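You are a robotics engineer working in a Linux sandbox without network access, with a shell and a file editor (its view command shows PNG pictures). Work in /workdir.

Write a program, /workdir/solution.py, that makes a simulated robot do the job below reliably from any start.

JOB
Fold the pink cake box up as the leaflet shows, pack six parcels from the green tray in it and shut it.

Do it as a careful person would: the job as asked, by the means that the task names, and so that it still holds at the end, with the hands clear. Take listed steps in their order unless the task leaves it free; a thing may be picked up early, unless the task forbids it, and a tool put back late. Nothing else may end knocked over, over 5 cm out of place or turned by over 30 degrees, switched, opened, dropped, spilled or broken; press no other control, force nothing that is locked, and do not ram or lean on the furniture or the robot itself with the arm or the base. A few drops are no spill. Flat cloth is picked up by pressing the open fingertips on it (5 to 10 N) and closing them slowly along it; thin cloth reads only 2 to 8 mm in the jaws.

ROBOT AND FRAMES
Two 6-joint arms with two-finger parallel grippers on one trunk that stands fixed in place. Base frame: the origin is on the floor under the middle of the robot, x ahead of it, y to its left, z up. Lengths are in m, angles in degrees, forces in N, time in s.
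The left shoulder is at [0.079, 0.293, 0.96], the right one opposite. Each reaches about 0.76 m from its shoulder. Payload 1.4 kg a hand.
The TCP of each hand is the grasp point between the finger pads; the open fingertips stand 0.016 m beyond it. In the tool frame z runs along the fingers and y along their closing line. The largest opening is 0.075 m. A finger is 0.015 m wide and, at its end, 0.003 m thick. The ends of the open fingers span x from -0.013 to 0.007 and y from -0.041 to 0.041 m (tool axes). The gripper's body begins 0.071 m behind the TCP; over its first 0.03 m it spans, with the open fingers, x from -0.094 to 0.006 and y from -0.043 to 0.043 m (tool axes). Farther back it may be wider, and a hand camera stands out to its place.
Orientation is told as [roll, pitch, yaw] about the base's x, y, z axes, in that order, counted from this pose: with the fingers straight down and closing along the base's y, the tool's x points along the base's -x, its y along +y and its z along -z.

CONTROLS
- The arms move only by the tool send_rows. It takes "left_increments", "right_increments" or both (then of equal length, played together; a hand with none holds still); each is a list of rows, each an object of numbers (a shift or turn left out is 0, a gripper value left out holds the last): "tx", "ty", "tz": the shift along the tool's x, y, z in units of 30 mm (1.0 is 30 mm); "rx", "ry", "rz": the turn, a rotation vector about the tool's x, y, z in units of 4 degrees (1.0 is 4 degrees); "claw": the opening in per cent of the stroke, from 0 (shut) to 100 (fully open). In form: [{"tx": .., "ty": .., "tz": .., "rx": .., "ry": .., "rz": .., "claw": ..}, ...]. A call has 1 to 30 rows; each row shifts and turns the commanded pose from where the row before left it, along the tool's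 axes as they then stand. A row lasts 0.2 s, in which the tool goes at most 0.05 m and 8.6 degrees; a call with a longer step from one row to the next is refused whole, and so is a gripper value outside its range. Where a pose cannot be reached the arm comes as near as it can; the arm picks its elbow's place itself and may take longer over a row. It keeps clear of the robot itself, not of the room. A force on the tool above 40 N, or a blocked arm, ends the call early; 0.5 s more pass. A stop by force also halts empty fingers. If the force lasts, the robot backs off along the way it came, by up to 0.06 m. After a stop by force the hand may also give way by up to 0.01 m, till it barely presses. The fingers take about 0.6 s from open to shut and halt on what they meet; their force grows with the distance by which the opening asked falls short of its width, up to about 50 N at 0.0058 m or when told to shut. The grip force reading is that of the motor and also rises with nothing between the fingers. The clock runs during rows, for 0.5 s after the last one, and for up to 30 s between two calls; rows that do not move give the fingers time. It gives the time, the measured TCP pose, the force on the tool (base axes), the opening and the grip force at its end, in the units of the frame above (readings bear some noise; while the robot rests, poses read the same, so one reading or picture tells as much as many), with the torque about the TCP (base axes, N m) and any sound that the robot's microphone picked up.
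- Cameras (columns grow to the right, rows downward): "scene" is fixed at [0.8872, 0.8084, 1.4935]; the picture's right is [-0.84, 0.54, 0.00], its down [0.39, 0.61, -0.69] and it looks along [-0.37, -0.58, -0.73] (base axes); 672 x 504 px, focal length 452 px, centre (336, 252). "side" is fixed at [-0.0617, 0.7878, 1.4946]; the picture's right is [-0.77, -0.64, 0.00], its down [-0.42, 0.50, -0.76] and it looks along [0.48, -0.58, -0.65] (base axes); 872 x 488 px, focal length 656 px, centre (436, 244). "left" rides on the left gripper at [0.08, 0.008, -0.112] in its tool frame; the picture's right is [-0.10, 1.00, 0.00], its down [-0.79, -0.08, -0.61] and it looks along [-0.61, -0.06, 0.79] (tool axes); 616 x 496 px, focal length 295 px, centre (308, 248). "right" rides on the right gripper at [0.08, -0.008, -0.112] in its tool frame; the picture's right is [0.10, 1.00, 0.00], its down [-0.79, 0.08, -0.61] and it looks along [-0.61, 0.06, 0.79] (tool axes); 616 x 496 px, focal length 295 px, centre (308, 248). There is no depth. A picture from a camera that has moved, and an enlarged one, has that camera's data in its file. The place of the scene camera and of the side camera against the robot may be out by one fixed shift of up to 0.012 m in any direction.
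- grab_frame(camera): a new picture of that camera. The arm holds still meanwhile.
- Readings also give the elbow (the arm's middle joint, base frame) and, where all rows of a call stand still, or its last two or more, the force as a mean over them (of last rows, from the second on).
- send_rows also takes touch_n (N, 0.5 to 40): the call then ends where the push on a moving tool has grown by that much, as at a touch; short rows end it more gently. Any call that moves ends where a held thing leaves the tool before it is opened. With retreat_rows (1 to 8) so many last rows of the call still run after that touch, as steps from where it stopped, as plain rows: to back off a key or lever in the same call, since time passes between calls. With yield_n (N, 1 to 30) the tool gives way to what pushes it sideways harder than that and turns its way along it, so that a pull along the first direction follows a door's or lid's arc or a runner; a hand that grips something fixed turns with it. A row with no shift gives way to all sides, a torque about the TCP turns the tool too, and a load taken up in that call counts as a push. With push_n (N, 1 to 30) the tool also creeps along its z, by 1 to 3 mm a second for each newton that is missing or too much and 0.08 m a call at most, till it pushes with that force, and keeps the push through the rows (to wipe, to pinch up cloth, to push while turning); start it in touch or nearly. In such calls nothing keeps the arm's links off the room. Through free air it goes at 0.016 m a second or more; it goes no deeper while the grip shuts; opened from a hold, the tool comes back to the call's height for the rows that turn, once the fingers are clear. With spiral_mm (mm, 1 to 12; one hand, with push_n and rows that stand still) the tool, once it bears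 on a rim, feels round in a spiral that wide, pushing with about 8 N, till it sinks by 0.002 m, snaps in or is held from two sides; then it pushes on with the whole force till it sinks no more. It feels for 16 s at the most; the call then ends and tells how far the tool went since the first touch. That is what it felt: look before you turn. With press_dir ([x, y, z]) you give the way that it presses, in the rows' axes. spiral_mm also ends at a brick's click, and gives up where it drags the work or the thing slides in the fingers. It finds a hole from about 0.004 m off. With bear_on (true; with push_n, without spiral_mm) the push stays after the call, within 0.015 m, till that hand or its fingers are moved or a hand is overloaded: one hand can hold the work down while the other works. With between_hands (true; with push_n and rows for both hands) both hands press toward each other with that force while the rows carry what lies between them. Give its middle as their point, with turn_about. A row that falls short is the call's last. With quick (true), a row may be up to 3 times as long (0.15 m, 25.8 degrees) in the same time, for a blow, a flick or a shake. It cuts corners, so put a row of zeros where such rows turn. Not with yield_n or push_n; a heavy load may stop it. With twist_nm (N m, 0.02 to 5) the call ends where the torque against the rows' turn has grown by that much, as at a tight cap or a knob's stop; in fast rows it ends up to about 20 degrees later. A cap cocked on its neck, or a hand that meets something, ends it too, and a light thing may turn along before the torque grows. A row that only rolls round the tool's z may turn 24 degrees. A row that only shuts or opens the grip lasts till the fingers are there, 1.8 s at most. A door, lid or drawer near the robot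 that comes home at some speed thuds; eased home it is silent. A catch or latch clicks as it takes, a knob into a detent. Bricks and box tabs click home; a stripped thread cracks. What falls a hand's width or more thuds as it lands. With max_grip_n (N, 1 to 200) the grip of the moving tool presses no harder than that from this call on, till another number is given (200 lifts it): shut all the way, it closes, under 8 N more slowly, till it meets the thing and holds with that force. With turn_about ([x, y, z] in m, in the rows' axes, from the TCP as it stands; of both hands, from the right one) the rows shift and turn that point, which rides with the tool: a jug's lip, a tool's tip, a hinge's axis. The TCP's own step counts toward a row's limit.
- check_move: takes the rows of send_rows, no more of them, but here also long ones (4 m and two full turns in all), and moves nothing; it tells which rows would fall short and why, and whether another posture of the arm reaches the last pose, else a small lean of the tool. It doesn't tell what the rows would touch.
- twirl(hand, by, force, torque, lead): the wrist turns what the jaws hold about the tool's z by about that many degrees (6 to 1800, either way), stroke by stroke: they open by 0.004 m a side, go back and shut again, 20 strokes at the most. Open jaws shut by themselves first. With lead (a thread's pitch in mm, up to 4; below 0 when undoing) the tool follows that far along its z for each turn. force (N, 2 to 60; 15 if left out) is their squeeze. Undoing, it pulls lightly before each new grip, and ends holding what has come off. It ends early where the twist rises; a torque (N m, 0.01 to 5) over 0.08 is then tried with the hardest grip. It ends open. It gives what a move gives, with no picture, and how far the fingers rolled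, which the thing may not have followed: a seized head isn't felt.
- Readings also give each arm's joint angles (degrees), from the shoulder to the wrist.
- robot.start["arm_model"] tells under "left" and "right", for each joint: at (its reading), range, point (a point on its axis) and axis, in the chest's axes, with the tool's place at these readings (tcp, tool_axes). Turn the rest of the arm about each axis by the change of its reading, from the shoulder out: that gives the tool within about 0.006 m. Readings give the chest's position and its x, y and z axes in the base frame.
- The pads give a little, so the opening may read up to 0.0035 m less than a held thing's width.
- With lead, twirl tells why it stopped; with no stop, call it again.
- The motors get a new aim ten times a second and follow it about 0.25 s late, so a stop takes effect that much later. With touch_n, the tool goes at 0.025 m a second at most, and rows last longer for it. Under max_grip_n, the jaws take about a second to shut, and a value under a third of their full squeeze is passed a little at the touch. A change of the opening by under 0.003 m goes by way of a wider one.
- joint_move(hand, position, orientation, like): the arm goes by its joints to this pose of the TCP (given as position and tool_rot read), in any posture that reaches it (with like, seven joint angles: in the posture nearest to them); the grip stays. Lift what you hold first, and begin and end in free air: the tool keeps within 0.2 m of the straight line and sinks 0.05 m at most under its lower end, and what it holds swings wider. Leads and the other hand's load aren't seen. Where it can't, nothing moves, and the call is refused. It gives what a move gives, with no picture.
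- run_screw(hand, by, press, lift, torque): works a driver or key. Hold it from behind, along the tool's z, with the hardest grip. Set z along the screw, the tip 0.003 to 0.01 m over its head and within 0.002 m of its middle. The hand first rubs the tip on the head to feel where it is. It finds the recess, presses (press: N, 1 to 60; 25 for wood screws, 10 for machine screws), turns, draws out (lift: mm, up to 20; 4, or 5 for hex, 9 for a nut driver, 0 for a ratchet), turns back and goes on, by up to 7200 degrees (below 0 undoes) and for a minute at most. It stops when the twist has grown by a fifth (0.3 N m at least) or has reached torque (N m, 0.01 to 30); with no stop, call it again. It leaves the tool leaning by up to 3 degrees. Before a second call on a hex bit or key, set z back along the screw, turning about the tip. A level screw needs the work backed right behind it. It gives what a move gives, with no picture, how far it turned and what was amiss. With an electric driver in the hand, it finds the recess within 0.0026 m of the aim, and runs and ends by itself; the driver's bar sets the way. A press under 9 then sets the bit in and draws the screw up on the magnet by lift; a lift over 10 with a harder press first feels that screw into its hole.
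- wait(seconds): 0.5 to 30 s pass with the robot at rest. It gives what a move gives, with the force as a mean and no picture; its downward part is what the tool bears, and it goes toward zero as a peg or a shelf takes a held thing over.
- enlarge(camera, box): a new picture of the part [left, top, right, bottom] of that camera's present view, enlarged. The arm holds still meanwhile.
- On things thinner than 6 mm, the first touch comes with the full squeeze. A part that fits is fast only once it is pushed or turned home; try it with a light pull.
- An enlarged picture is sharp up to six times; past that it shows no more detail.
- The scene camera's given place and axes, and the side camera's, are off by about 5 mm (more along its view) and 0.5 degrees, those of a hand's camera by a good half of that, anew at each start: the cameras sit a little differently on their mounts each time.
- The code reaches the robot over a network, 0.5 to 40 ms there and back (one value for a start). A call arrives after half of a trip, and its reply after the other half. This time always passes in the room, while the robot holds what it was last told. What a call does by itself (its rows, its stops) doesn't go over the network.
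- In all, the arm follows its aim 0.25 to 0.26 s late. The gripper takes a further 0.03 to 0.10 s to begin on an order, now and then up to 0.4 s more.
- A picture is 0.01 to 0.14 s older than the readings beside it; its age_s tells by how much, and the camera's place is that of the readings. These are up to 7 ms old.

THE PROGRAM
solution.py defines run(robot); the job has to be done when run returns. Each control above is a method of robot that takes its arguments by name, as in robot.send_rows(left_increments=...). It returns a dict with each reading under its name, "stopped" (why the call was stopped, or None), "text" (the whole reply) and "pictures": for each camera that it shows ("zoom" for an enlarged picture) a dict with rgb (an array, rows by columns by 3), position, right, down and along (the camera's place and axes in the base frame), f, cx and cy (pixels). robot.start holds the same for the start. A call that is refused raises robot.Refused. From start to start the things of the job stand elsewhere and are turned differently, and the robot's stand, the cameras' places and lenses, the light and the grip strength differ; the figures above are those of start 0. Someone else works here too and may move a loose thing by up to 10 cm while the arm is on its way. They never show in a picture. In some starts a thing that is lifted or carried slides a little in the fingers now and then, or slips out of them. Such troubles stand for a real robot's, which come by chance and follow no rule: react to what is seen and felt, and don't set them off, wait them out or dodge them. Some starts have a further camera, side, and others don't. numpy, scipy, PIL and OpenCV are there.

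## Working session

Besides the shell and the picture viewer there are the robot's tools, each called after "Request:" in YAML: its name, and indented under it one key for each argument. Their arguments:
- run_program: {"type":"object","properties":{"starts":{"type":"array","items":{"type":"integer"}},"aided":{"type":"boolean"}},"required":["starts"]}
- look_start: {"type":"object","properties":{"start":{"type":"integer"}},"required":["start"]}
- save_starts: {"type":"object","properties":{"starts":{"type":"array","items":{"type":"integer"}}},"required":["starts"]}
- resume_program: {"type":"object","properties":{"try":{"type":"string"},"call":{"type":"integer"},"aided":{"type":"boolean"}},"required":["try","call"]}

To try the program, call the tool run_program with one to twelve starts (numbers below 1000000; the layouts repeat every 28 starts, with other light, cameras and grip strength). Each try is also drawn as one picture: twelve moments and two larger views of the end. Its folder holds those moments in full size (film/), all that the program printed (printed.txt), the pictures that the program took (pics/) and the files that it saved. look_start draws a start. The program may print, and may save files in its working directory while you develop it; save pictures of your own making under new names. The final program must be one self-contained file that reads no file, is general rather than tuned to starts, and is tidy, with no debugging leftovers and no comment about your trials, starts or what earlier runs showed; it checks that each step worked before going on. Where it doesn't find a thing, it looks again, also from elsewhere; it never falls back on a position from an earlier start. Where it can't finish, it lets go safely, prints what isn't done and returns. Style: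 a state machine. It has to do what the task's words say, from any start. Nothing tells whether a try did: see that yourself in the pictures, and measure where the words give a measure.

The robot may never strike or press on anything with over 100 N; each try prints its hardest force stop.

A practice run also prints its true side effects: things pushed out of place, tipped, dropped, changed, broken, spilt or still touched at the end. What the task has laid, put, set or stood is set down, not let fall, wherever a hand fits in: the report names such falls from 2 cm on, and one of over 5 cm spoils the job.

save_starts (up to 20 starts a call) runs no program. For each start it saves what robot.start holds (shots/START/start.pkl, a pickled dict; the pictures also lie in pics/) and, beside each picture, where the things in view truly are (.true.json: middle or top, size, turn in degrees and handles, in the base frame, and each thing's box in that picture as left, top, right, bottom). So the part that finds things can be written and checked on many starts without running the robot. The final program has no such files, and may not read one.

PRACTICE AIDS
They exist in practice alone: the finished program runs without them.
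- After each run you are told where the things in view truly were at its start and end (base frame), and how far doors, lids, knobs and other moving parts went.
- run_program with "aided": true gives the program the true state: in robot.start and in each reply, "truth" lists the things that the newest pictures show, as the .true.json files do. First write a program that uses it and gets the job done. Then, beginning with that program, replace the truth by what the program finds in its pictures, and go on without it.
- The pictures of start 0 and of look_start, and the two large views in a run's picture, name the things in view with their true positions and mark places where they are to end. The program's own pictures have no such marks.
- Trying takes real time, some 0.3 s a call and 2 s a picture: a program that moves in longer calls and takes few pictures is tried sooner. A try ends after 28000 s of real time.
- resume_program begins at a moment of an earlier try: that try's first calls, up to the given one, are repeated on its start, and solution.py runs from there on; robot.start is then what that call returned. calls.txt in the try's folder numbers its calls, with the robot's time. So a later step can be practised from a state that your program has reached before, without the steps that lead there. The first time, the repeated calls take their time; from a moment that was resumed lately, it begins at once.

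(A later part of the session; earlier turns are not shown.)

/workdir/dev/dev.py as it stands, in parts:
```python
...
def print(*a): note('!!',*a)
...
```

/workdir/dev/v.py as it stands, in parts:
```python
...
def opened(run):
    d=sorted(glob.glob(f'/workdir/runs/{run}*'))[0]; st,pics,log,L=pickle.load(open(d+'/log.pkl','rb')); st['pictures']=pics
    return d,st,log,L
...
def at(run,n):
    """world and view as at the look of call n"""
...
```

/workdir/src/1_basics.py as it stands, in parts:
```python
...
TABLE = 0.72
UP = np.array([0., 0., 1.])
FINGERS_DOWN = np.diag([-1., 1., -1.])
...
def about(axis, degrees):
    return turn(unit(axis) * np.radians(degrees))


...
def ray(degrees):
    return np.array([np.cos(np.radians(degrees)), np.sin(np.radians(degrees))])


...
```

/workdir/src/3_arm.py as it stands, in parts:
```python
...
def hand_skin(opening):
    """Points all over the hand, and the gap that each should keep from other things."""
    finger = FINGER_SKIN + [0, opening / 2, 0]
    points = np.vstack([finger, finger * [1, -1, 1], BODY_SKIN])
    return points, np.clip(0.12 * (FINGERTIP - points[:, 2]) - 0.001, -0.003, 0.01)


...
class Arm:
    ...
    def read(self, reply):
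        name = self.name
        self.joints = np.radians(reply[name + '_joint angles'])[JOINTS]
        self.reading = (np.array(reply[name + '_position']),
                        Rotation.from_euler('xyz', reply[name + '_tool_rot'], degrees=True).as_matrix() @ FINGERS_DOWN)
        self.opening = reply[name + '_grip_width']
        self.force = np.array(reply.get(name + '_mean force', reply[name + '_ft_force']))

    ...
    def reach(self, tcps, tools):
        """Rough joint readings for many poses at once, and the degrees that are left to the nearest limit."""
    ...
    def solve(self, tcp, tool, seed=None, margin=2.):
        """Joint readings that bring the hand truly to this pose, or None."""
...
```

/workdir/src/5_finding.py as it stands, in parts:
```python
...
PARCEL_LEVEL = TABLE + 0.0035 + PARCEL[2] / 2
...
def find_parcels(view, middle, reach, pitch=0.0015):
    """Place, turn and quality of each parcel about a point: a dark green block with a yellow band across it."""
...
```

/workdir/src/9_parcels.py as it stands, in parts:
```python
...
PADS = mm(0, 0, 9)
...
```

```bash
cd /workdir && cat src/5_finding.py; python3 - <<'EOF'
import cv2,glob,numpy as np
ims=[]
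for r in('97','101'):
    fs=sorted(glob.glob(f'/workdir/runs/075_start{r}/pics/*.png'),key=lambda f:int(f.split('/')[-1].split('_')[0]))
    print([f.split('/')[-1] for f in fs[-14:]])
    ims.append(np.hstack([cv2.resize(cv2.imread(f),(462,372)) for f in fs if 'left' in f.split('/')[-1]][-4:]))
cv2.imwrite('/tmp/a.png',np.vstack(ims))
EOF
```

```text
# ---------------------------------------------------------------- finding things in maps of the table
TRAY = mm(200, 260, 12)
PARCEL = mm(64, 36, 19)
PARCEL_LEVEL = TABLE + 0.0035 + PARCEL[2] / 2


def level_grid(low, high, pitch, height):
    """Points of a map, rows along x and columns along y."""
    x, y = np.meshgrid(*(np.arange(a, b, pitch) for a, b in zip(low, high)), indexing='ij')
    return np.stack([x, y, np.full_like(x, height)], -1)


def seen_from_above(view, grid):
    """The logarithms of red, green and blue at the points of a map, and which of them the view shows."""
    return (*np.moveaxis(sample(view.log, view.project(grid)), -1, 0),
            view.shows(grid.reshape(-1, 3)).reshape(grid.shape[:2]))


def rectangle(size):
    return np.array([(-1, -1), (1, -1), (1, 1), (-1, 1)]) * size[:2] / 2


def stencil(outlines, yaw, pitch, half):
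    shape = np.zeros((2 * half + 1,) * 2, np.uint8)
    for outline in outlines:
        corners = outline @ about(UP, yaw)[:2, :2].T / pitch + half
        cv2.fillPoly(shape, [np.round(corners[:, ::-1] * 16).astype(np.int32)], 1, shift=4)
    return shape.astype(np.float32)


def find_shape(views, colour, outlines, height, yaws, pitch=0.005):
    """Place, turn and quality of a flat shape's best match in a map of where its colour is."""
    grid = level_grid((0.1, -0.8), (1.0, 0.9), pitch, height)
    votes = sum(np.clip(colour(red, green, blue), -1, 1) * shown for red, green, blue, shown in
                (seen_from_above(view, grid) for view in views))
    half, best = int(max(np.linalg.norm(o, axis=1).max() for o in outlines) / pitch) + 5, (-np.inf,)
    padded = np.pad(np.clip(votes, -1, 1).astype(np.float32), half)
    for yaw in yaws:
        shape = stencil(outlines, yaw, pitch, half)
        weights = 2 * shape - cv2.dilate(shape, np.ones((9, 9)))
        scores = cv2.matchTemplate(padded, weights, cv2.TM_CCORR) / np.abs(weights).sum()
        if scores.max() > best[0]:
            best = scores.max(), grid[np.unravel_index(scores.argmax(), scores.shape)], yaw
    return best[1], best[2], best[0]


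def find_blank(views):
    def pink(red, green, blue):
        return np.where(green > np.log(262), (blue - green + 0.05) / 0.05, np.minimum(blue - green + 0.08, red - green - 0.05) / 0.1)

    return find_shape(views, pink, [panel[3] for panel in PANELS.values()], TABLE + CARD, range(-180, 180, 3))


def find_tray(views):
    def green_tint(red, green, blue):
        return np.minimum(green - red - 0.01, green - blue - 0.03) / 0.08

    return find_shape(views, green_tint, [rectangle(TRAY)], TABLE + TRAY[2], range(0, 180, 3))


def find_table_edge(views, box, pitch=0.005):
    """The x of the last long straight change of colour between the robot and the box."""
    grid = level_grid((0.1, box[1] - 0.45), (box[0] - 0.06, box[1] + 0.5), pitch, TABLE)
    steps = np.zeros(len(grid) - 4)
    for view in views:
        red, _, blue, shown = seen_from_above(view, grid)
        change = (red - blue)[4:] - (red - blue)[:-4] + 0.3 * np.abs(red[4:] - red[:-4])
        both = shown[4:] & shown[:-4]
        steps = np.maximum(steps, [np.median(row[seen]) if seen.sum() > 45 else 0 for row, seen in zip(change, both)])
    clear = np.flatnonzero(steps > 0.1)
    return grid[clear[-1] + 1, 0, 0] if len(clear) else None


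def find_parcels(view, middle, reach, pitch=0.0015):
    """Place, turn and quality of each parcel about a point: a dark green block with a yellow band across it."""
    grid = level_grid(middle[:2] - reach - 0.05, middle[:2] + reach + 0.05, pitch, middle[2])
    red, green, _, shown = seen_from_above(view, grid)
    disc = cv2.getStructuringElement(cv2.MORPH_ELLIPSE, (45, 45))
    darker, greener = (cv2.morphologyEx((layer + 1) * shown, cv2.MORPH_CLOSE, disc) - 1 - layer for layer in (red, red - green))
    bright, yellow = (cv2.morphologyEx(layer, cv2.MORPH_TOPHAT, np.ones((7, 7))) for layer in (red, red - green))
    dark = np.clip(np.maximum(darker / 0.25 - 0.25, greener / 0.2 - 1), 0, 1) * np.clip((green - red) / 0.08, 0, 1) * shown
    band = np.clip(np.minimum(bright / 0.35, yellow / 0.15), 0, 1) * np.minimum(2 * cv2.morphologyEx(dark, cv2.MORPH_CLOSE, np.ones((7, 7))), 1)
    dark = np.maximum(dark, band)
    half = int(0.055 / pitch)

    def match(yaw, slant, part):
        """The top and the foot of a parcel seen aslant lie apart in the map, to either side of its middle."""
        slant = slant @ about(UP, yaw)[:2, :2]
        outline = cv2.convexHull(np.vstack([rectangle(PARCEL) + slant, rectangle(PARCEL) - slant]).astype(np.float32))[:, 0]
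        body, strip = (stencil([o], yaw, pitch, half) for o in (outline, rectangle(mm(2, 32)) + slant))
        rim = cv2.dilate(body, np.ones((9, 9))) - body
        return (cv2.filter2D(dark[part], -1, body / body.sum() - 0.7 * rim / rim.sum(), borderType=cv2.BORDER_CONSTANT)
                + cv2.filter2D(band[part], -1, 0.5 * strip / strip.sum(), borderType=cv2.BORDER_CONSTANT))

    rough, found = np.max([match(yaw, np.zeros(2), ...) for yaw in range(0, 180, 15)], 0), []
    while rough.max() > 0.5 and len(found) < 12:
        cell = np.unravel_index(rough.argmax(), rough.shape)
        part = tuple(slice(max(k - half - 10, 0), k + half + 11) for k in cell)
        away = grid[cell] - view.place
        near = np.linalg.norm(grid[part] - grid[cell], axis=-1) < 0.012
        scores = np.array([match(yaw, away[:2] / -away[2] * PARCEL[2] / 2, part) * near for yaw in range(0, 180, 3)])
        step, *best = np.unravel_index(scores.argmax(), scores.shape)
        place = grid[part][tuple(best)]
        found.append((place, 3. * step, scores.max()))
        rough[cell] = 0
        rough[(np.abs((grid - place) @ about(UP, 3. * step))[..., :2] < PARCEL[:2] * 0.8).all(-1)] = 0
    return [(place, yaw, quality) for place, yaw, quality in found
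            if quality > 0.7 and not any(better > quality and np.linalg.norm(other - place) < 0.03 for other, _, better in found)]
['815_right.png', '819_left.png', '822_left.png', '825_left.png', '830_left.png', '834_right.png', '838_right.png', '843_left.png', '846_left.png', '850_right.png', '853_right.png', '857_left.png', '860_left.png', '863_left.png']
['940_right.png', '944_left.png', '947_left.png', '951_right.png', '954_right.png', '958_left.png', '961_left.png', '966_left.png', '969_left.png', '974_right.png', '978_right.png', '982_left.png', '985_left.png', '988_left.png']
```

View /tmp/a.png

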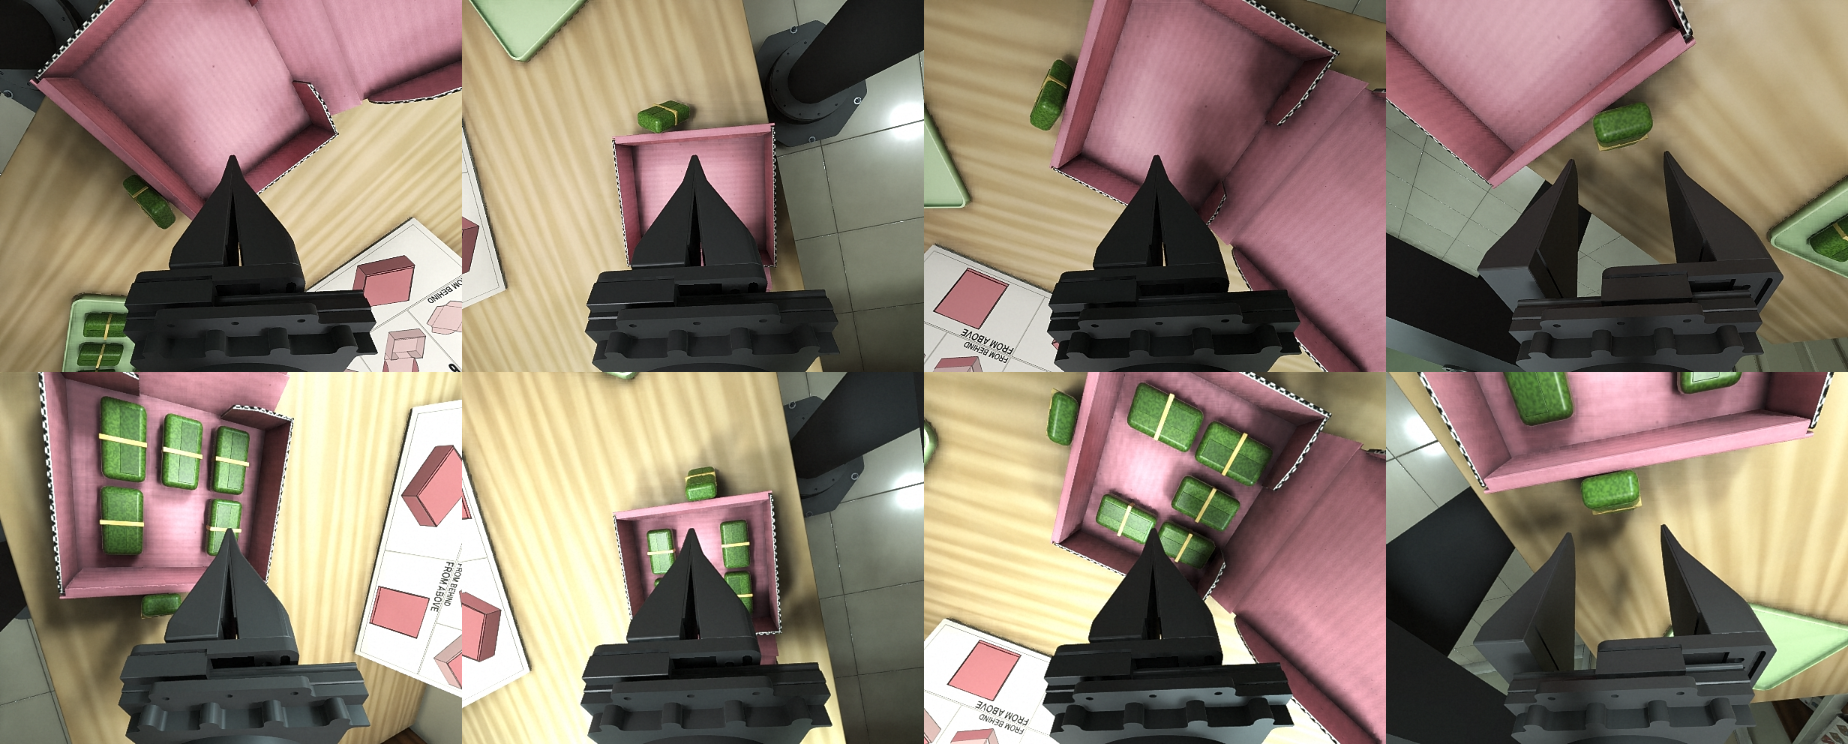

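```bash
cd /workdir && grep -n "STATE count" -A120 runs/075_start107/log.txt | cut -c1-150 | sed -n 1,45p; python3 - <<'EOF'
import cv2,glob,numpy as np
fs=sorted(glob.glob(f'/workdir/runs/075_start107/pics/*.png'),key=lambda f:int(f.split('/')[-1].split('_')[0]))
print([f.split('/')[-1] for f in fs[-24:]])
ims=[cv2.resize(cv2.imread(f),(462,372)) for f in fs if 'right' in f.split('/')[-1]][-8:]
cv2.imwrite('/tmp/a.png',np.vstack([np.hstack(ims[:4]),np.hstack(ims[4:])]))
EOF
```

```text
123:555 STATE count t=947 [451 241 -16] nea=89 nw=92 fw=93 bac=41 nbe=89 fbe=90 lid=3 tuc=69
124-559 STATE take t=957 [451 241 -16] nea=89 nw=92 bac=41 ffe=90 nbe=89 lid=3 tuc=69
125-567 STATE put t=969 [451 241 -16] nw=92 rim=84 fro=89 ffe=90 nbe=89 lid=3 tuc=69
126-570   see r put_parcel 0.83,0.84/122  d [1 2 0] e [2 5 1]
127-576 STATE take t=980 [453 243 -16] nea=89 far=89 nw=92 rim=84 inn=95 fro=89 nfe=90 ffe=90
128-586 STATE put t=999 [453 243 -16] nea=89 far=89 rim=84 inn=95 fro=89 nfe=90 ffe=90 fbe=90
129-589   see l put_parcel 0.72,0.72/144  d [-2 -2  0] e [0 3 1]
130-593 STATE take t=1008 [451 241 -16] far=89 fw=93 rim=84 inn=95 bac=41 ffe=90 nbe=89 fbe=90
131-603 STATE put t=1027 [451 241 -16] nea=89 far=89 nw=92 ffe=90 nbe=89 lid=3 tuc=69
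132-606   see r put_parcel 0.84/122  d [1 2 0] e [2 5 1]
133-612 STATE take t=1038 [453 243 -16] nea=89 far=89 nw=92 rim=84 inn=95 fro=89 nfe=90 ffe=90
134-622 STATE put t=1056 [453 243 -16] nea=89 far=89 rim=84 inn=95 fro=89 nfe=90 ffe=90 fbe=90
135-625   see l put_parcel 0.87/156  d [-1 -2  0] e [0 3 1]
136-630 STATE take t=1066 [451 241 -16] nea=89 nw=92 rim=84 inn=95 bac=41 nfe=90 nbe=89 fbe=90
137-634 !! Trying to pack the parcels: a parcel is not where it was
138-634 STATE recover t=1077 [451 241 -16] nea=89 nw=92 bac=41 ffe=90 nbe=89 lid=3 tuc=69
139-640   see l find_box 0.93/175  d [-1 -1  0] e [-1  2  1]
140:640 STATE count t=1089 [450 240 -16] nea=89 nw=92 fw=93 bac=41 nbe=89 fbe=90 lid=3 tuc=69
141-648 STATE take t=1108 [450 240 -16] nea=89 nw=92 bac=41 ffe=90 nbe=89 lid=3 tuc=69
142-651 !! Trying to pack the parcels: a parcel is not where it was
143-651 STATE recover t=1115 [450 240 -16] nea=89 nw=92 bac=41 ffe=90 nbe=89 lid=3 tuc=69
144-657   see l find_box 0.94/216  d [0 0 0] e [-1  2  1]
145:657 STATE count t=1127 [450 240 -16] nea=89 nw=92 fw=93 bac=41 nbe=89 fbe=90 lid=3 tuc=69
146-665 STATE take t=1147 [450 240 -16] nea=89 nw=92 bac=41 ffe=90 nbe=89 lid=3 tuc=69
147-668 !! Trying to pack the parcels: a parcel is not where it was
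148-668 STATE recover t=1154 [450 240 -16] nea=89 nw=92 bac=41 ffe=90 nbe=89 lid=3 tuc=69
149-674   see l find_box 0.93/216  d [0 0 0] e [-1  2  1]
150:674 STATE count t=1166 [450 240 -16] nea=89 nw=92 fw=93 bac=41 nbe=89 fbe=90 lid=3 tuc=69
151-682 STATE take t=1186 [450 240 -16] nea=89 nw=92 bac=41 ffe=90 nbe=89 lid=3 tuc=69
152-685 !! Trying to pack the parcels: a parcel is not where it was
153-685 STATE recover t=1192 [450 240 -16] nea=89 nw=92 bac=41 ffe=90 nbe=89 lid=3 tuc=69
154-691   see l find_box 0.96/218  d [0 0 0] e [-1  2  1]
155:691 STATE count t=1204 [450 240 -16] nea=89 nw=92 fw=93 bac=41 nbe=89 fbe=90 lid=3 tuc=69
156-699 STATE take t=1224 [450 240 -16] nea=89 nw=92 bac=41 ffe=90 nbe=89 lid=3 tuc=69
157-702 !! Trying to pack the parcels: a parcel is not where it was
158-702 STATE recover t=1231 [450 240 -16] nea=89 nw=92 bac=41 ffe=90 nbe=89 lid=3 tuc=69
159-708   see l find_box 0.92/209  d [0 0 0] e [-1  2  1]
160:708 STATE count t=1243 [450 240 -16] nea=89 nw=92 fw=93 bac=41 nbe=89 fbe=90 lid=3 tuc=69
161-716 STATE take t=1263 [450 240 -16] nea=89 nw=92 bac=41 ffe=90 nbe=89 lid=3 tuc=69
162-724 !! Trying to pack the parcels: the right hand cannot reach [ 0.68 -0.04  0.81]
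163-724 STATE recover t=1276 [450 240 -16] nea=89 nw=92 bac=41 ffe=90 nbe=89 lid=3 tuc=69
164-730   see l find_box 0.86/222  d [0 0 0] e [-1  2  1]
165:730 STATE count t=1288 [450 240 -16] nea=89 nw=92 fw=93 bac=41 nbe=89 fbe=90 lid=3 tuc=69
166-738 STATE take t=1308 [450 240 -16] nea=89 nw=92 bac=41 ffe=90 nbe=89 lid=3 tuc=69
167-741 !! Trying to pack the parcels: a parcel is not where it was
['698_left.png', '702_left.png', '706_right.png', '709_right.png', '715_left.png', '719_left.png', '724_right.png', '727_right.png', '733_left.png', '737_left.png', '741_right.png', '744_right.png', '750_left.png', '755_left.png', '759_right.png', '762_right.png', '768_left.png', '772_left.png', '776_right.png', '779_right.png', '791_left.png', '795_left.png', '799_right.png', '802_right.png']
```

View /tmp/a.png

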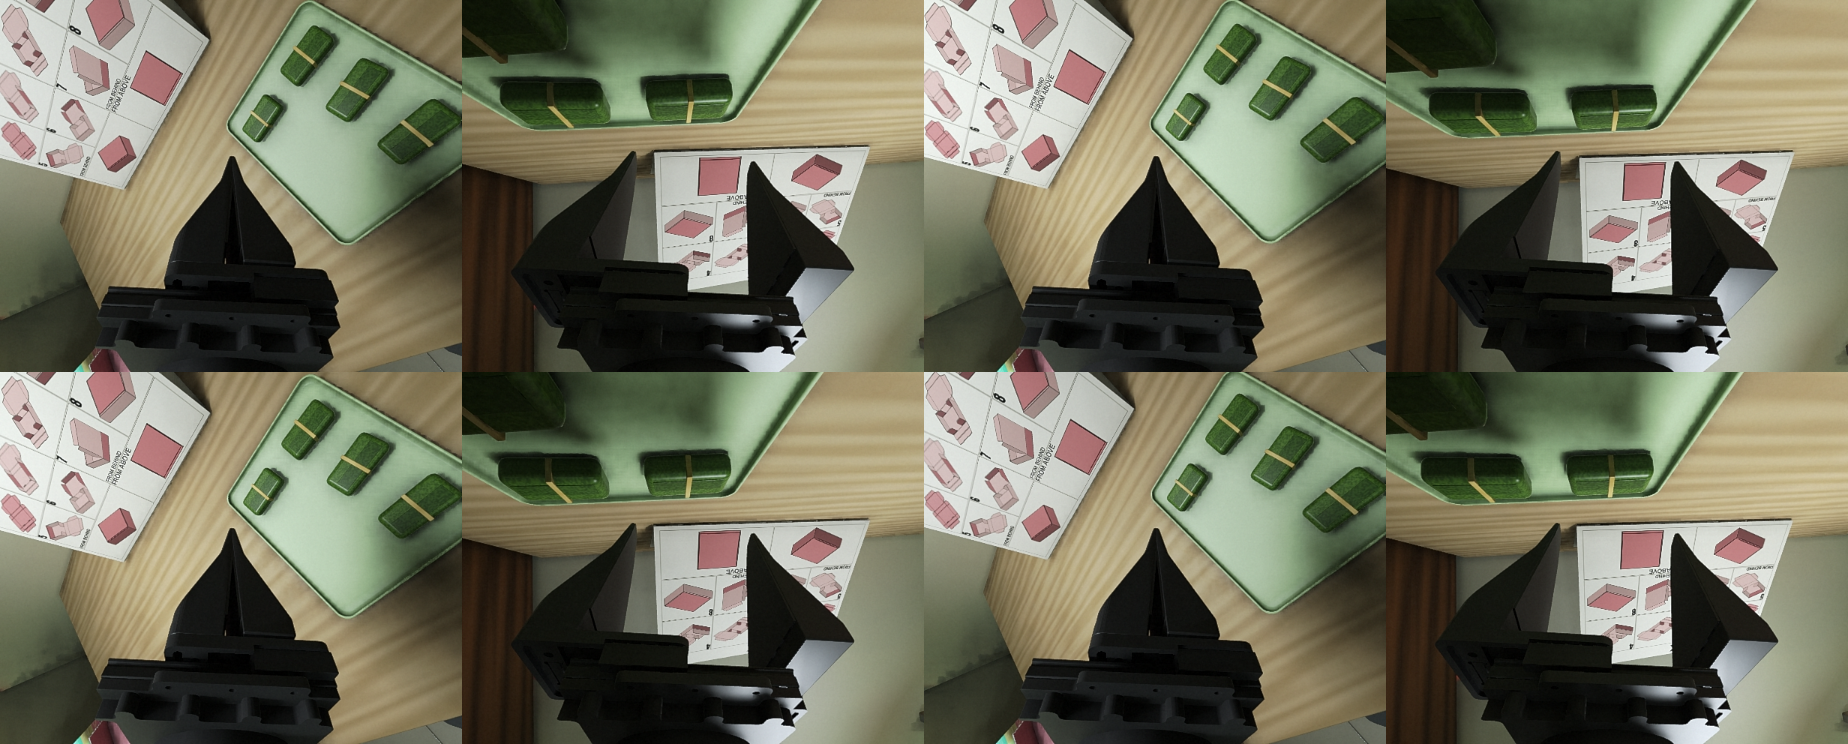

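```bash
cd /workdir && cat > /tmp/t9.py <<'EOF'
__name__='x'
exec(open('/workdir/dev/v.py').read())
np.set_printoptions(precision=4,suppress=True,linewidth=200)
d,st,log,L=opened('075_start107')
for e in log:
    if e['call']=='grab_frame' and e['args']['camera']=='right' and e['n']>555:
        try: w,v,_=at('075_start107',e['n'])
        except Exception as x: print(e['n'],x); continue
        names=[x[0] for x in e['where']]
        f=find_parcels(v,np.array([.68,-.07,PARCEL_LEVEL]),.09)
        T=[(np.array(t['centre'])[:2],t['yaw']) for t in e['reply'].get('truth') or [] if t['name']=='parcel']
        a=w.arms['right']; p,R=a.pose
        print(e['n'],names[1:4],[(p_[:2],y,round(float(q),2)) for p_,y,q in f if p_[0]>.66],[t for t in T if t[0][0]>.66 and t[0][1]>-.1], p+R@PADS, R[:,2].round(2))
EOF
timeout 400 python3 /tmp/t9.py | sed 's/array//g'; python3 dev/v.py 075_start107 716 726 | cut -c1-150
```

```text
559 ['view', 'peer', 'peer_at'] [(([ 0.705, -0.132]), np.float64(90.0), 1.27), (([ 0.6975, -0.0375]), np.float64(96.0), 1.32)] [(([ 0.697, -0.045]), -85.0)] [ 0.6021 -0.0444  0.9193] [ 0.7   0.01 -0.72]
562 ['view', 'take_parcel', 'take'] [(([ 0.699 , -0.0375]), np.float64(93.0), 1.05)] [(([ 0.697, -0.045]), -85.0)] [ 0.5464 -0.0488  0.796 ] [ 0.13  0.42 -0.9 ]
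570 ['view', 'glance', 'confirm'] [] [(([ 0.697, -0.045]), -85.0)] [0.408  0.0977 0.7917] [ 0.25  0.3  -0.92]
597 ['view', 'take_parcel', 'take'] [(([ 0.702 , -0.0345]), np.float64(93.0), 1.17)] [(([ 0.697, -0.045]), -85.0)] [ 0.622  -0.0464  0.7978] [ 0.31  0.4  -0.86]
606 ['view', 'glance', 'confirm'] [] [(([ 0.7  , -0.045]), -85.0)] [0.4029 0.0962 0.7856] [ 0.25  0.3  -0.92]
634 ['view', 'take_parcel', 'take'] [(([ 0.7125, -0.036 ]), np.float64(96.0), 1.13), (([ 0.7155, -0.1305]), np.float64(84.0), 1.08)] [(([ 0.7  , -0.045]), -85.0)] [ 0.686  -0.0399  0.7954] [ 0.7   0.2  -0.69]
648 ['view', 'peer', 'peer_at'] [(([ 0.708, -0.132]), np.float64(90.0), 1.27), (([ 0.702 , -0.0375]), np.float64(96.0), 1.3)] [(([ 0.7  , -0.045]), -85.0)] [ 0.6069 -0.0472  0.9233] [ 0.7   0.   -0.71]
651 ['view', 'take_parcel', 'take'] [(([ 0.711, -0.036]), np.float64(96.0), 1.12), (([ 0.7185, -0.132 ]), np.float64(90.0), 1.12), (([ 0.687 , -0.1245]), np.float64(69.0), 0.84)] [(([ 0.7  , -0.045]), -85.0)] [ 0.6877 -0.0407  0.7965] [ 0.71  0.18 -0.68]
665 ['view', 'peer', 'peer_at'] [(([ 0.708 , -0.1305]), np.float64(90.0), 1.27), (([ 0.7005, -0.0375]), np.float64(96.0), 1.33)] [(([ 0.7  , -0.045]), -85.0)] [ 0.6091 -0.0505  0.9231] [ 0.7   0.   -0.71]
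668 ['view', 'take_parcel', 'take'] [(([ 0.711, -0.036]), np.float64(96.0), 1.06), (([ 0.7185, -0.1305]), np.float64(84.0), 1.09)] [(([ 0.7  , -0.045]), -85.0)] [ 0.6884 -0.0419  0.795 ] [ 0.7   0.19 -0.69]
682 ['view', 'peer', 'peer_at'] [(([ 0.708, -0.132]), np.float64(90.0), 1.27), (([ 0.702 , -0.0375]), np.float64(96.0), 1.31)] [(([ 0.7  , -0.045]), -85.0)] [ 0.6076 -0.0483  0.9216] [ 0.7   0.   -0.72]
685 ['view', 'take_parcel', 'take'] [(([ 0.714, -0.036]), np.float64(96.0), 1.1), (([ 0.7215, -0.132 ]), np.float64(90.0), 1.11)] [(([ 0.7  , -0.045]), -85.0)] [ 0.6878 -0.0424  0.7935] [ 0.7   0.19 -0.69]
699 ['view', 'peer', 'peer_at'] [(([ 0.708, -0.132]), np.float64(90.0), 1.26), (([ 0.7005, -0.0375]), np.float64(96.0), 1.3)] [(([ 0.7  , -0.045]), -85.0)] [ 0.6055 -0.0479  0.9216] [ 0.7   0.   -0.72]
702 ['view', 'take_parcel', 'take'] [(([ 0.711 , -0.0345]), np.float64(90.0), 0.99), (([ 0.723, -0.132]), np.float64(87.0), 1.1)] [(([ 0.7  , -0.045]), -85.0)] [ 0.6858 -0.0425  0.789 ] [ 0.69  0.18 -0.7 ]
716 ['view', 'peer', 'peer_at'] [(([ 0.708, -0.132]), np.float64(90.0), 1.26), (([ 0.702 , -0.0375]), np.float64(96.0), 1.32)] [(([ 0.7  , -0.045]), -85.0)] [ 0.6101 -0.0491  0.9229] [ 0.7   0.   -0.72]
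719 ['view', 'take_parcel', 'take'] [(([ 0.7065, -0.036 ]), np.float64(93.0), 1.03), (([ 0.717, -0.132]), np.float64(87.0), 1.06)] [(([ 0.7  , -0.045]), -85.0)] [ 0.6859 -0.0418  0.7909] [ 0.7   0.19 -0.69]
738 ['view', 'peer', 'peer_at'] [(([ 0.708, -0.132]), np.float64(90.0), 1.26), (([ 0.702 , -0.0375]), np.float64(96.0), 1.32)] [(([ 0.7  , -0.044]), -85.0)] [ 0.6056 -0.0444  0.9227] [ 0.7   0.   -0.72]
741 ['view', 'take_parcel', 'take'] [(([ 0.711, -0.036]), np.float64(96.0), 1.09), (([ 0.714 , -0.1305]), np.float64(87.0), 1.01)] [(([ 0.7  , -0.044]), -85.0)] [ 0.6848 -0.04    0.7919] [ 0.7   0.19 -0.69]
717 travel r21 [295 -169 75|323 -238 63] F[1 1 -0] w75.0/0 box[1 -1 -1 -1] 
720 take_parc r2 [298 -167 55|326 -236 43] F[-2 -1 2] w75.0/0 box[1 -1 -1 -1] 
721 settle r2 [300 -165 49|327 -234 37] F[-2 -1 1] w75.0/0 box[1 -1 -1 -1] 
722 settle r2 [300 -163 54|327 -231 42] F[-3 -2 2] w75.0/0 box[1 -1 -1 -1] 
723 take_parc r4 [299 -164 21|326 -233 9] F[2 1 3] w74.9/0 box[1 -1 -1 -1] 
724 take_parc r1 [302 -168 21|326 -227 10] F[2 1 1] w64.6/18 box[1 -1 -1 -1] 
725 let_go r4 [301 -161 22|329 -230 9] F[-0 -1 0] w75.0/0 box[1 -1 -1 -1] 
726 let_go r6 [325 -140 230|357 -206 211] F[1 1 -0] w75.0/0 box[1 -1 -1 -1] 
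```

```bash
cd /workdir && cat > /tmp/t10.py <<'EOF'
__name__='x'
exec(open('/workdir/dev/v.py').read())
np.set_printoptions(precision=0,suppress=True,linewidth=200)
w,v,_=at('075_start107',719); a=w.arms['right']; print(np.degrees(a.limits).T, np.degrees(a.joints))
for x in(.69,.70,.71):
  for pitch,roll in((42,10),(46,5),(46,10),(48,10),(50,10),(52,10),(55,10)):
    tool = about(UP, 5) @ about([1, 0, 0], roll) @ about([0, 1, 0], -pitch) @ FINGERS_DOWN
    tcp = np.array([x,-.037,PARCEL_LEVEL+0.0015 + 0.026 * abs(ray(roll)[1])]) - tool @ PADS
    out=[]
    for dp in([0,0,0],[0,0,.07],[-.03,0,.07]):
        j,s=a.reach(tcp+dp,tool); k=a.solve(tcp+dp,tool); out.append('%s %.0f %s'%(np.degrees(j[1:4]),s,'ok' if k is not None else '--'))
    pts,gap=hand_skin(.075); z=(pts@tool.T+tcp)[:,2]-TABLE; i=np.argmin(z-gap); body=pts[:,2]<-.06
    print(x,pitch,roll,*out,'low %.1f'%(1e3*z[i]),1e3*pts[i],'body low %.1f'%(1e3*z[body].min()),1e3*pts[body][z[body].argmin()])
EOF
timeout 400 python3 /tmp/t10.py
```

```text
[[-148.  -88.    2.  -88.    2. -118.]
 [ 173.  118.  175.   88.  178.  118.]] [22. 80. 26. 31. 95. 19.]
0.69 42 10 [91. 13. 36.] -9 -- [84. 13. 43.] -9 -- [69. 42. 29.] 20 ok low 2.9 [  6. -40.  16.] body low 26.1 [100. -22. -96.]
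0.69 46 5 [89. 19. 29.] -3 -- [84. 13. 40.] -9 -- [66. 49. 22.] 27 ok low 4.1 [  6. -40.  16.] body low 15.8 [100. -22. -96.]
0.69 46 10 [84. 31. 22.] 9 ok [78. 27. 32.] 5 -- [65. 53. 19.] 31 ok low 2.9 [  6. -40.  16.] body low 16.2 [100. -22. -96.]
0.69 48 10 [81. 38. 15.] 16 ok [74. 37. 24.] 15 ok [63. 58. 14.] 36 ok low 11.2 [100. -22. -96.] body low 11.2 [100. -22. -96.]
0.69 50 10 [79. 44. 10.] 22 ok [71. 43. 18.] 21 ok [62. 61. 10.] 39 ok low 6.2 [100. -22. -96.] body low 6.2 [100. -22. -96.]
0.69 52 10 [77. 48.  5.] 26 ok [69. 48. 13.] 26 ok [61. 65.  5.] 43 ok low 1.3 [100. -22. -96.] body low 1.3 [100. -22. -96.]
0.69 55 10 [76. 54. -2.] 32 ok [67. 55.  6.] 33 ok [60. 69. -1.] 47 ok low -6.2 [100. -22. -96.] body low -6.2 [100. -22. -96.]
0.7 42 10 [91. 13. 36.] -9 -- [84. 13. 43.] -9 -- [74. 33. 33.] 11 ok low 2.9 [  6. -40.  16.] body low 26.1 [100. -22. -96.]
0.7 46 5 [92. 13. 32.] -9 -- [85. 13. 40.] -9 -- [70. 42. 25.] 20 ok low 4.1 [  6. -40.  16.] body low 15.8 [100. -22. -96.]
0.7 46 10 [92. 13. 31.] -9 -- [85. 13. 38.] -9 -- [68. 47. 22.] 25 ok low 2.9 [  6. -40.  16.] body low 16.2 [100. -22. -96.]
0.7 48 10 [87. 26. 22.] 4 -- [81. 22. 32.] 0 -- [66. 52. 17.] 30 ok low 11.2 [100. -22. -96.] body low 11.2 [100. -22. -96.]
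0.7 50 10 [83. 35. 15.] 13 ok [76. 34. 23.] 12 ok [64. 56. 12.] 34 ok low 6.2 [100. -22. -96.] body low 6.2 [100. -22. -96.]
0.7 52 10 [81. 41.  9.] 19 ok [73. 41. 17.] 19 ok [63. 60.  8.] 38 ok low 1.3 [100. -22. -96.] body low 1.3 [100. -22. -96.]
0.7 55 10 [79. 48.  2.] 26 ok [70. 49.  9.] 27 ok [62. 65.  1.] 43 ok low -6.2 [100. -22. -96.] body low -6.2 [100. -22. -96.]
0.71 42 10 [91. 13. 36.] -9 -- [84. 13. 43.] -9 -- [83. 13. 43.] -9 -- low 2.9 [  6. -40.  16.] body low 26.1 [100. -22. -96.]
0.71 46 5 [92. 13. 32.] -9 -- [85. 13. 39.] -9 -- [75. 33. 30.] 11 ok low 4.1 [  6. -40.  16.] body low 15.8 [100. -22. -96.]
0.71 46 10 [92. 13. 31.] -9 -- [85. 13. 38.] -9 -- [72. 39. 26.] 17 ok low 2.9 [  6. -40.  16.] body low 16.2 [100. -22. -96.]
0.71 48 10 [93. 13. 28.] -9 -- [85. 13. 36.] -9 -- [69. 45. 20.] 23 ok low 11.2 [100. -22. -96.] body low 11.2 [100. -22. -96.]
0.71 50 10 [93. 13. 26.] -9 -- [86. 13. 33.] -9 -- [67. 50. 15.] 28 ok low 6.2 [100. -22. -96.] body low 6.2 [100. -22. -96.]
0.71 52 10 [86. 30. 15.] 8 ok [78. 30. 22.] 8 ok [66. 55. 10.] 33 ok low 1.3 [100. -22. -96.] body low 1.3 [100. -22. -96.]
0.71 55 10 [82. 40.  6.] 18 ok [74. 41. 13.] 19 ok [64. 60.  4.] 38 ok low -6.2 [100. -22. -96.] body low -6.2 [100. -22. -96.]
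```

```bash
cd /workdir && sed -n 1,160p src/4_sight.py; sed -n 213,262p src/4_sight.py; cat src/1_basics.py
```

```text
# ---------------------------------------------------------------- seeing
HINGES = [name for name in PANELS if name != 'floor']
# The state that the pictures keep up to date: errors of both arms and of the scene camera, the box's
# turn and place, the angles of its creases, and the play in the arm at the latest picture.
ERRORS = {'left': slice(0, 48), 'right': slice(48, 96)}
SCENE, BOX, CREASES, PLAY = slice(96, 102), slice(102, 108), slice(108, 122), slice(122, 128)
STATES = 128
COARSE = 4
WIDE_REACHES = (12, 12, 8, 8, 5, 5, 3, 3, 3)
Edges = namedtuple('Edges', 'owner points pixels normals flat cut banded')
OTHER = {'left': 'right', 'right': 'left'}


def sample(image, pixels):
    pixels = (np.atleast_3d(pixels) if pixels.ndim > 2 else pixels[None]).astype(np.float32) - 0.5
    return cv2.remap(image, pixels[..., 0], pixels[..., 1], cv2.INTER_LINEAR, borderMode=cv2.BORDER_REPLICATE)


def blurred(image, width):
    return cv2.GaussianBlur(image, (0, 0), width)


class View:
    """A picture, and where its camera stood."""

    def __init__(self, world, camera, picture):
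        self.world, self.arm = world, world.arms.get(camera)
        self.rgb, self.f = picture['rgb'], picture['f']
        self.centre = np.array([picture['cx'], picture['cy']])
        self.given = camera_pose(picture)
        self.log = np.log(self.rgb.astype(np.float32) + 25)
        self.pinkness = np.clip(self.log[..., 2] - self.log[..., 1], -0.3, 0.08)
        self.magenta = self.log @ np.float32([1, -2, 1])
        self.locate()
        self.hidden = self.behind_robot()

    def locate(self):
        """Update the camera's true pose, and how it turns and shifts with the state."""
        state, slopes = self.world.state, np.zeros((6, STATES))
        if self.arm is None:
            self.axes, self.place = turn(state[SCENE][:3]) @ self.given[1], self.given[0] + state[SCENE][3:]
            slopes[:, SCENE] = np.eye(6)
        else:
            arm, first = self.arm, ERRORS[self.arm.name].start
            place, axes = arm.corrected(*self.given)
            tcp, tool, points, joint_axes, links = arm.true_chain(arm.joints)
            mount, play = arm.errors[MOUNT], state[PLAY]
            place, axes = place + tool @ mount[3:], turn(tool @ mount[:3]) @ axes
            self.place = tcp + turn(play[:3]) @ (place - tcp) + play[3:]
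            self.axes = turn(play[:3]) @ axes
            for i, torque in enumerate(arm.weight_torques(arm.joints)):
                k = first + 6 * i
                slopes[:3, k:k + 3] = slopes[3:, k + 3:k + 6] = links[i]
                slopes[3:, k:k + 3] = cross(links[i].T, place - points[i]).T
                slopes[:, first + SAG.start + i] = torque * np.r_[joint_axes[i], cross(joint_axes[i], place - points[i])]
            k = first + MOUNT.start
            slopes[:3, k:k + 3] = slopes[3:, k + 3:k + 6] = tool
            slopes[:, PLAY] = np.eye(6)
            slopes[3:, PLAY.start:PLAY.start + 3] = cross(np.eye(3), place - tcp).T
        self.slopes = slopes

    def depth(self, points):
        return (points - self.place) @ self.axes[:, 2]

    def project(self, points):
        seen = (points - self.place) @ self.axes
        return self.centre + self.f * seen[..., :2] / np.maximum(seen[..., 2:], 0.004)

    def on_level(self, pixels, height):
        """Where the rays of these pixels meet a level plane."""
        rays = np.concatenate([(pixels - self.centre) / self.f, np.ones_like(pixels[..., :1])], -1) @ self.axes.T
        return self.place + rays * (height - self.place[2]) / np.minimum(rays[..., 2:], -1e-3)

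    def pixel_slopes(self, points, normals):
        """Pixels that the points move along the normals for each metre in the room."""
        seen = (points - self.place) @ self.axes
        slope = np.column_stack([normals, -(normals * seen[:, :2]).sum(1) / seen[:, 2]]) * self.f / seen[:, 2:]
        return slope @ self.axes.T

    @cached_property
    def bands(self):
        """How much each pixel looks like the grey cut edge of the card, seen against more card."""
        magenta = np.clip(self.magenta, -0.05, 0.35)
        return (blurred(magenta, 5) - blurred(magenta, 1.5)) / 0.05

    def edge_match(self, reach):
        """A function that scores edge points: by the band there, or by how much more like card it is inside than outside."""
        cardness = blurred(self.pinkness / 0.2 + self.log[..., 2] / 2 + np.clip(self.magenta, -0.15, 0.25) / 0.6, 0.43 * reach)
        bands = cv2.dilate(self.bands, np.ones((int(reach) // 2 * 2 + 1,) * 2))

        def match(pixels, normals, banded):
            contrast = sample(cardness, pixels - reach * normals) - sample(cardness, pixels + reach * normals)
            return (np.clip(np.where(banded, sample(bands, pixels), contrast), -0.1, 1) - 0.3).sum(-1)

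        return match

    @cached_property
    def pink(self):
        """A coarse picture: 1 where it is pink, -1 for other colours, and 0 where the box may be hidden."""
        pink = np.clip((blurred(self.magenta, 1.5) - 0.08) / 0.1, -1, 1)
        pink[self.hidden | (self.rgb[..., 1] > 245) | (self.magenta < -0.45)] = 0
        height, width = np.array(pink.shape) // COARSE
        return cv2.resize(pink[:height * COARSE, :width * COARSE], (width, height), interpolation=cv2.INTER_AREA)

    def area_match(self, frames):
        """The pink, less the other colours, that these panels cover (in pixels)."""
        return COARSE ** 2 * (self.pink * self.silhouette(frames, COARSE)).sum()

    def silhouette(self, frames, shrink=1):
        """Which pixels these panels cover, in a picture made smaller by this factor."""
        mask = np.zeros(np.array(self.hidden.shape) // shrink, np.uint8)
        for name, (fold, shift) in frames.items():
            corners = PANELS[name][3] @ fold[:, :2].T + shift
            depths = self.depth(corners) - 0.02
            if depths.min() < 0:
                corners = np.array([point for a, b, da, db in zip(corners, np.roll(corners, -1, 0), depths, np.roll(depths, -1))
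                                    for point in [a] * int(da > 0) + ([a + (b - a) * da / (da - db)] if da * db < 0 else [])])
            if len(corners):
                cv2.fillPoly(mask, [np.round(16 * (self.project(corners) / shrink - 0.5)).astype(np.int32)], 1, shift=4)
        return mask

    def behind_robot(self):
        mask = np.zeros(self.rgb.shape[:2], np.uint8)
        for arm in self.world.arms.values():
            for body in arm.bodies()[:4 if arm is self.arm else None]:
                if (self.depth(body) > 0.02).all() or arm is self.arm:
                    corners = np.clip(self.project(body), -5000, 5000).astype(np.int32)
                    cv2.fillConvexPoly(mask, cv2.convexHull(corners), 1)
        return cv2.dilate(mask, np.ones((13, 13))) > 0

    def shows(self, points):
        """Which of the points lie in the picture and not behind the robot."""
        pixels, (height, width) = self.project(points), self.hidden.shape
        shown = (self.depth(points) > 0.03) & (pixels > 3).all(1) & (pixels < [width - 3, height - 3]).all(1)
        shown[shown] = ~self.hidden[pixels[shown, 1].astype(int), pixels[shown, 0].astype(int)]
        return shown


class World:
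    """What is known of the arms' errors and of the box; every picture refines it (a Kalman filter)."""

    def __init__(self, start):
        self.state, self.cover = np.zeros(STATES), np.zeros((STATES, STATES))
        self.arms = {name: Arm(name, start, self.state[part]) for name, part in ERRORS.items()}
        for name, part in ERRORS.items():
            self.cover[part, part] = self.arms[name].error_spread()
        self.doubt(SCENE, [np.radians(0.6)] * 3 + [0.01] * 3)
        self.doubt(BOX, [1e-3] * 3 + [1e-4] * 3)
        self.doubt(CREASES, [0.3] * len(HINGES))
        self.state[BOX.stop - 1] = TABLE + CARD / 2
        self.blocks, self.loose, self.table_edge = {}, {}, 0.

    def doubt(self, part, spread):
        self.cover[part, part] += np.diag(np.square(spread))

    def box_may_move(self, distance, degrees):
        self.doubt(BOX, [0, 0, np.radians(degrees), distance, distance, 0])

    def frames(self, angles=None):
        axes, place = self.box_axes, self.box_place
        return {name: (axes @ fold, place + axes @ shift)
                for name, (fold, shift) in panel_frames(angles or self.angles).items()}

    def gaps(self, points, ignore=(), angles=None):
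        """How far the points are from the table and the things on it."""
        gaps = points[..., 2] - TABLE - CARD
        for name, (fold, shift) in self.frames(angles).items():
            outline = PANELS[name][3]
            if name not in ignore and (outline @ fold[2, :2]).max() + shift[2] > TABLE + 0.006:
                low, high = np.r_[outline.min(0), -CARD / 2], np.r_[outline.max(0), CARD / 2]
                gaps = np.minimum(gaps, gap_to_block((points - shift) @ fold, low, high))
        for place, axes, half in self.blocks.values():
            gaps = np.minimum(gaps, gap_to_block((points - place) @ axes, -half, half))
        return gaps

    def room_for(self, hand, tcps, tools, opening, ignore=(), angles=None, other=None, berth=0.008, rough=False):
        """For each pose of a hand, the room that it has to spare; below 0 it comes too near to something.

        The other arm is given a berth. It counts where it stands, unless blocks are given in its stead.
        """
        skin, needed = (values[::13 if rough else 1] for values in hand_skin(opening))
        points = tcps[:, None] + skin @ np.swapaxes(tools, 1, 2)
        spare = (self.gaps(points, ignore, angles) - needed).min(1)
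        other = self.arms[OTHER[hand]].blocks() if other is None else other
        if other:
            spine = self.arms[hand].spine(self.arms[hand].reach(tcps, tools)[0])
            points, needed = np.hstack([points, spine]), np.r_[needed, [LINK] * spine.shape[1]] + berth
            low, high = points.min((0, 1)), points.max((0, 1))
            for place, axes, half in other:
                if gap_to_block(place, low, high) < np.linalg.norm(half) + 0.08:
                    spare = np.minimum(spare, (gap_to_block((points - place) @ axes, -half, half) - needed).min(1))
        return spare

    def edges(self, view, frames, which=None):
        """Those of the edge points that the view should show.

        Against the table an edge is an outline: one that points up shows its white cut, and counts at the far face of
        the card, the others at the near one. Against more card, only the band of a cut edge is to be seen.
        """
        index = np.arange(len(EDGE_OWNER)) if which is None else np.flatnonzero(which)
        owner, kind = EDGE_OWNER[index], EDGE_KIND[index]
        folds, shifts = (np.array(v)[owner] for v in zip(*frames.values()))
        points = np.einsum('nij,nj->ni', folds, EDGE_PLACE[index]) + shifts
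        outward, face = np.einsum('nij,nj->ni', folds, EDGE_NORMAL[index]), folds[:, :, 2]
        rays = (view.place - points) / np.linalg.norm(view.place - points, axis=1, keepdims=True)
        facing = (rays * face).sum(1)
        cut = (outward[:, 2] > 0.35) & ((rays * outward).sum(1) > 0.25)
        pixels = view.project(points)
"""Fold the pink cake box, pack the six parcels and shut it."""
import re
from collections import Counter, namedtuple
from functools import cached_property
from itertools import product

import cv2
import numpy as np
from scipy.spatial.transform import Rotation

TABLE = 0.72
UP = np.array([0., 0., 1.])
FINGERS_DOWN = np.diag([-1., 1., -1.])


class Trouble(Exception):
    """A step did not turn out as it should."""


def unit(v):
    v = np.asarray(v, float)
    return v / np.linalg.norm(v)


def turn(vector):
    """Rotation matrix of a rotation vector."""
    return cv2.Rodrigues(np.asarray(vector, float))[0]


def turn_vector(matrix):
    return Rotation.from_matrix(matrix).as_rotvec()


def about(axis, degrees):
    return turn(unit(axis) * np.radians(degrees))


def nearest_rotation(matrix):
    u, _, v = np.linalg.svd(matrix)
    return u @ v


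def cross(a, b):
    return a[..., [1, 2, 0]] * b[..., [2, 0, 1]] - a[..., [2, 0, 1]] * b[..., [1, 2, 0]]


def spun(vectors, axis, angles):
    """Vectors turned about a unit axis, each by its own angle."""
    cos, sin = np.cos(angles)[..., None], np.sin(angles)[..., None]
    return vectors * cos + cross(axis, vectors) * sin + axis * (vectors * axis).sum(-1, keepdims=True) * (1 - cos)


def angle_about(axis, start, end):
    """The turn about a unit axis that takes one vector toward another."""
    return np.arctan2((cross(start, end) * axis).sum(-1), (start * end).sum(-1) - (start @ axis) * (end @ axis))


def mm(*values):
    return np.array(values, float) / 1000


def ray(degrees):
    return np.array([np.cos(np.radians(degrees)), np.sin(np.radians(degrees))])


def wrapped(degrees, period=360):
    return (degrees + period / 2) % period - period / 2
```

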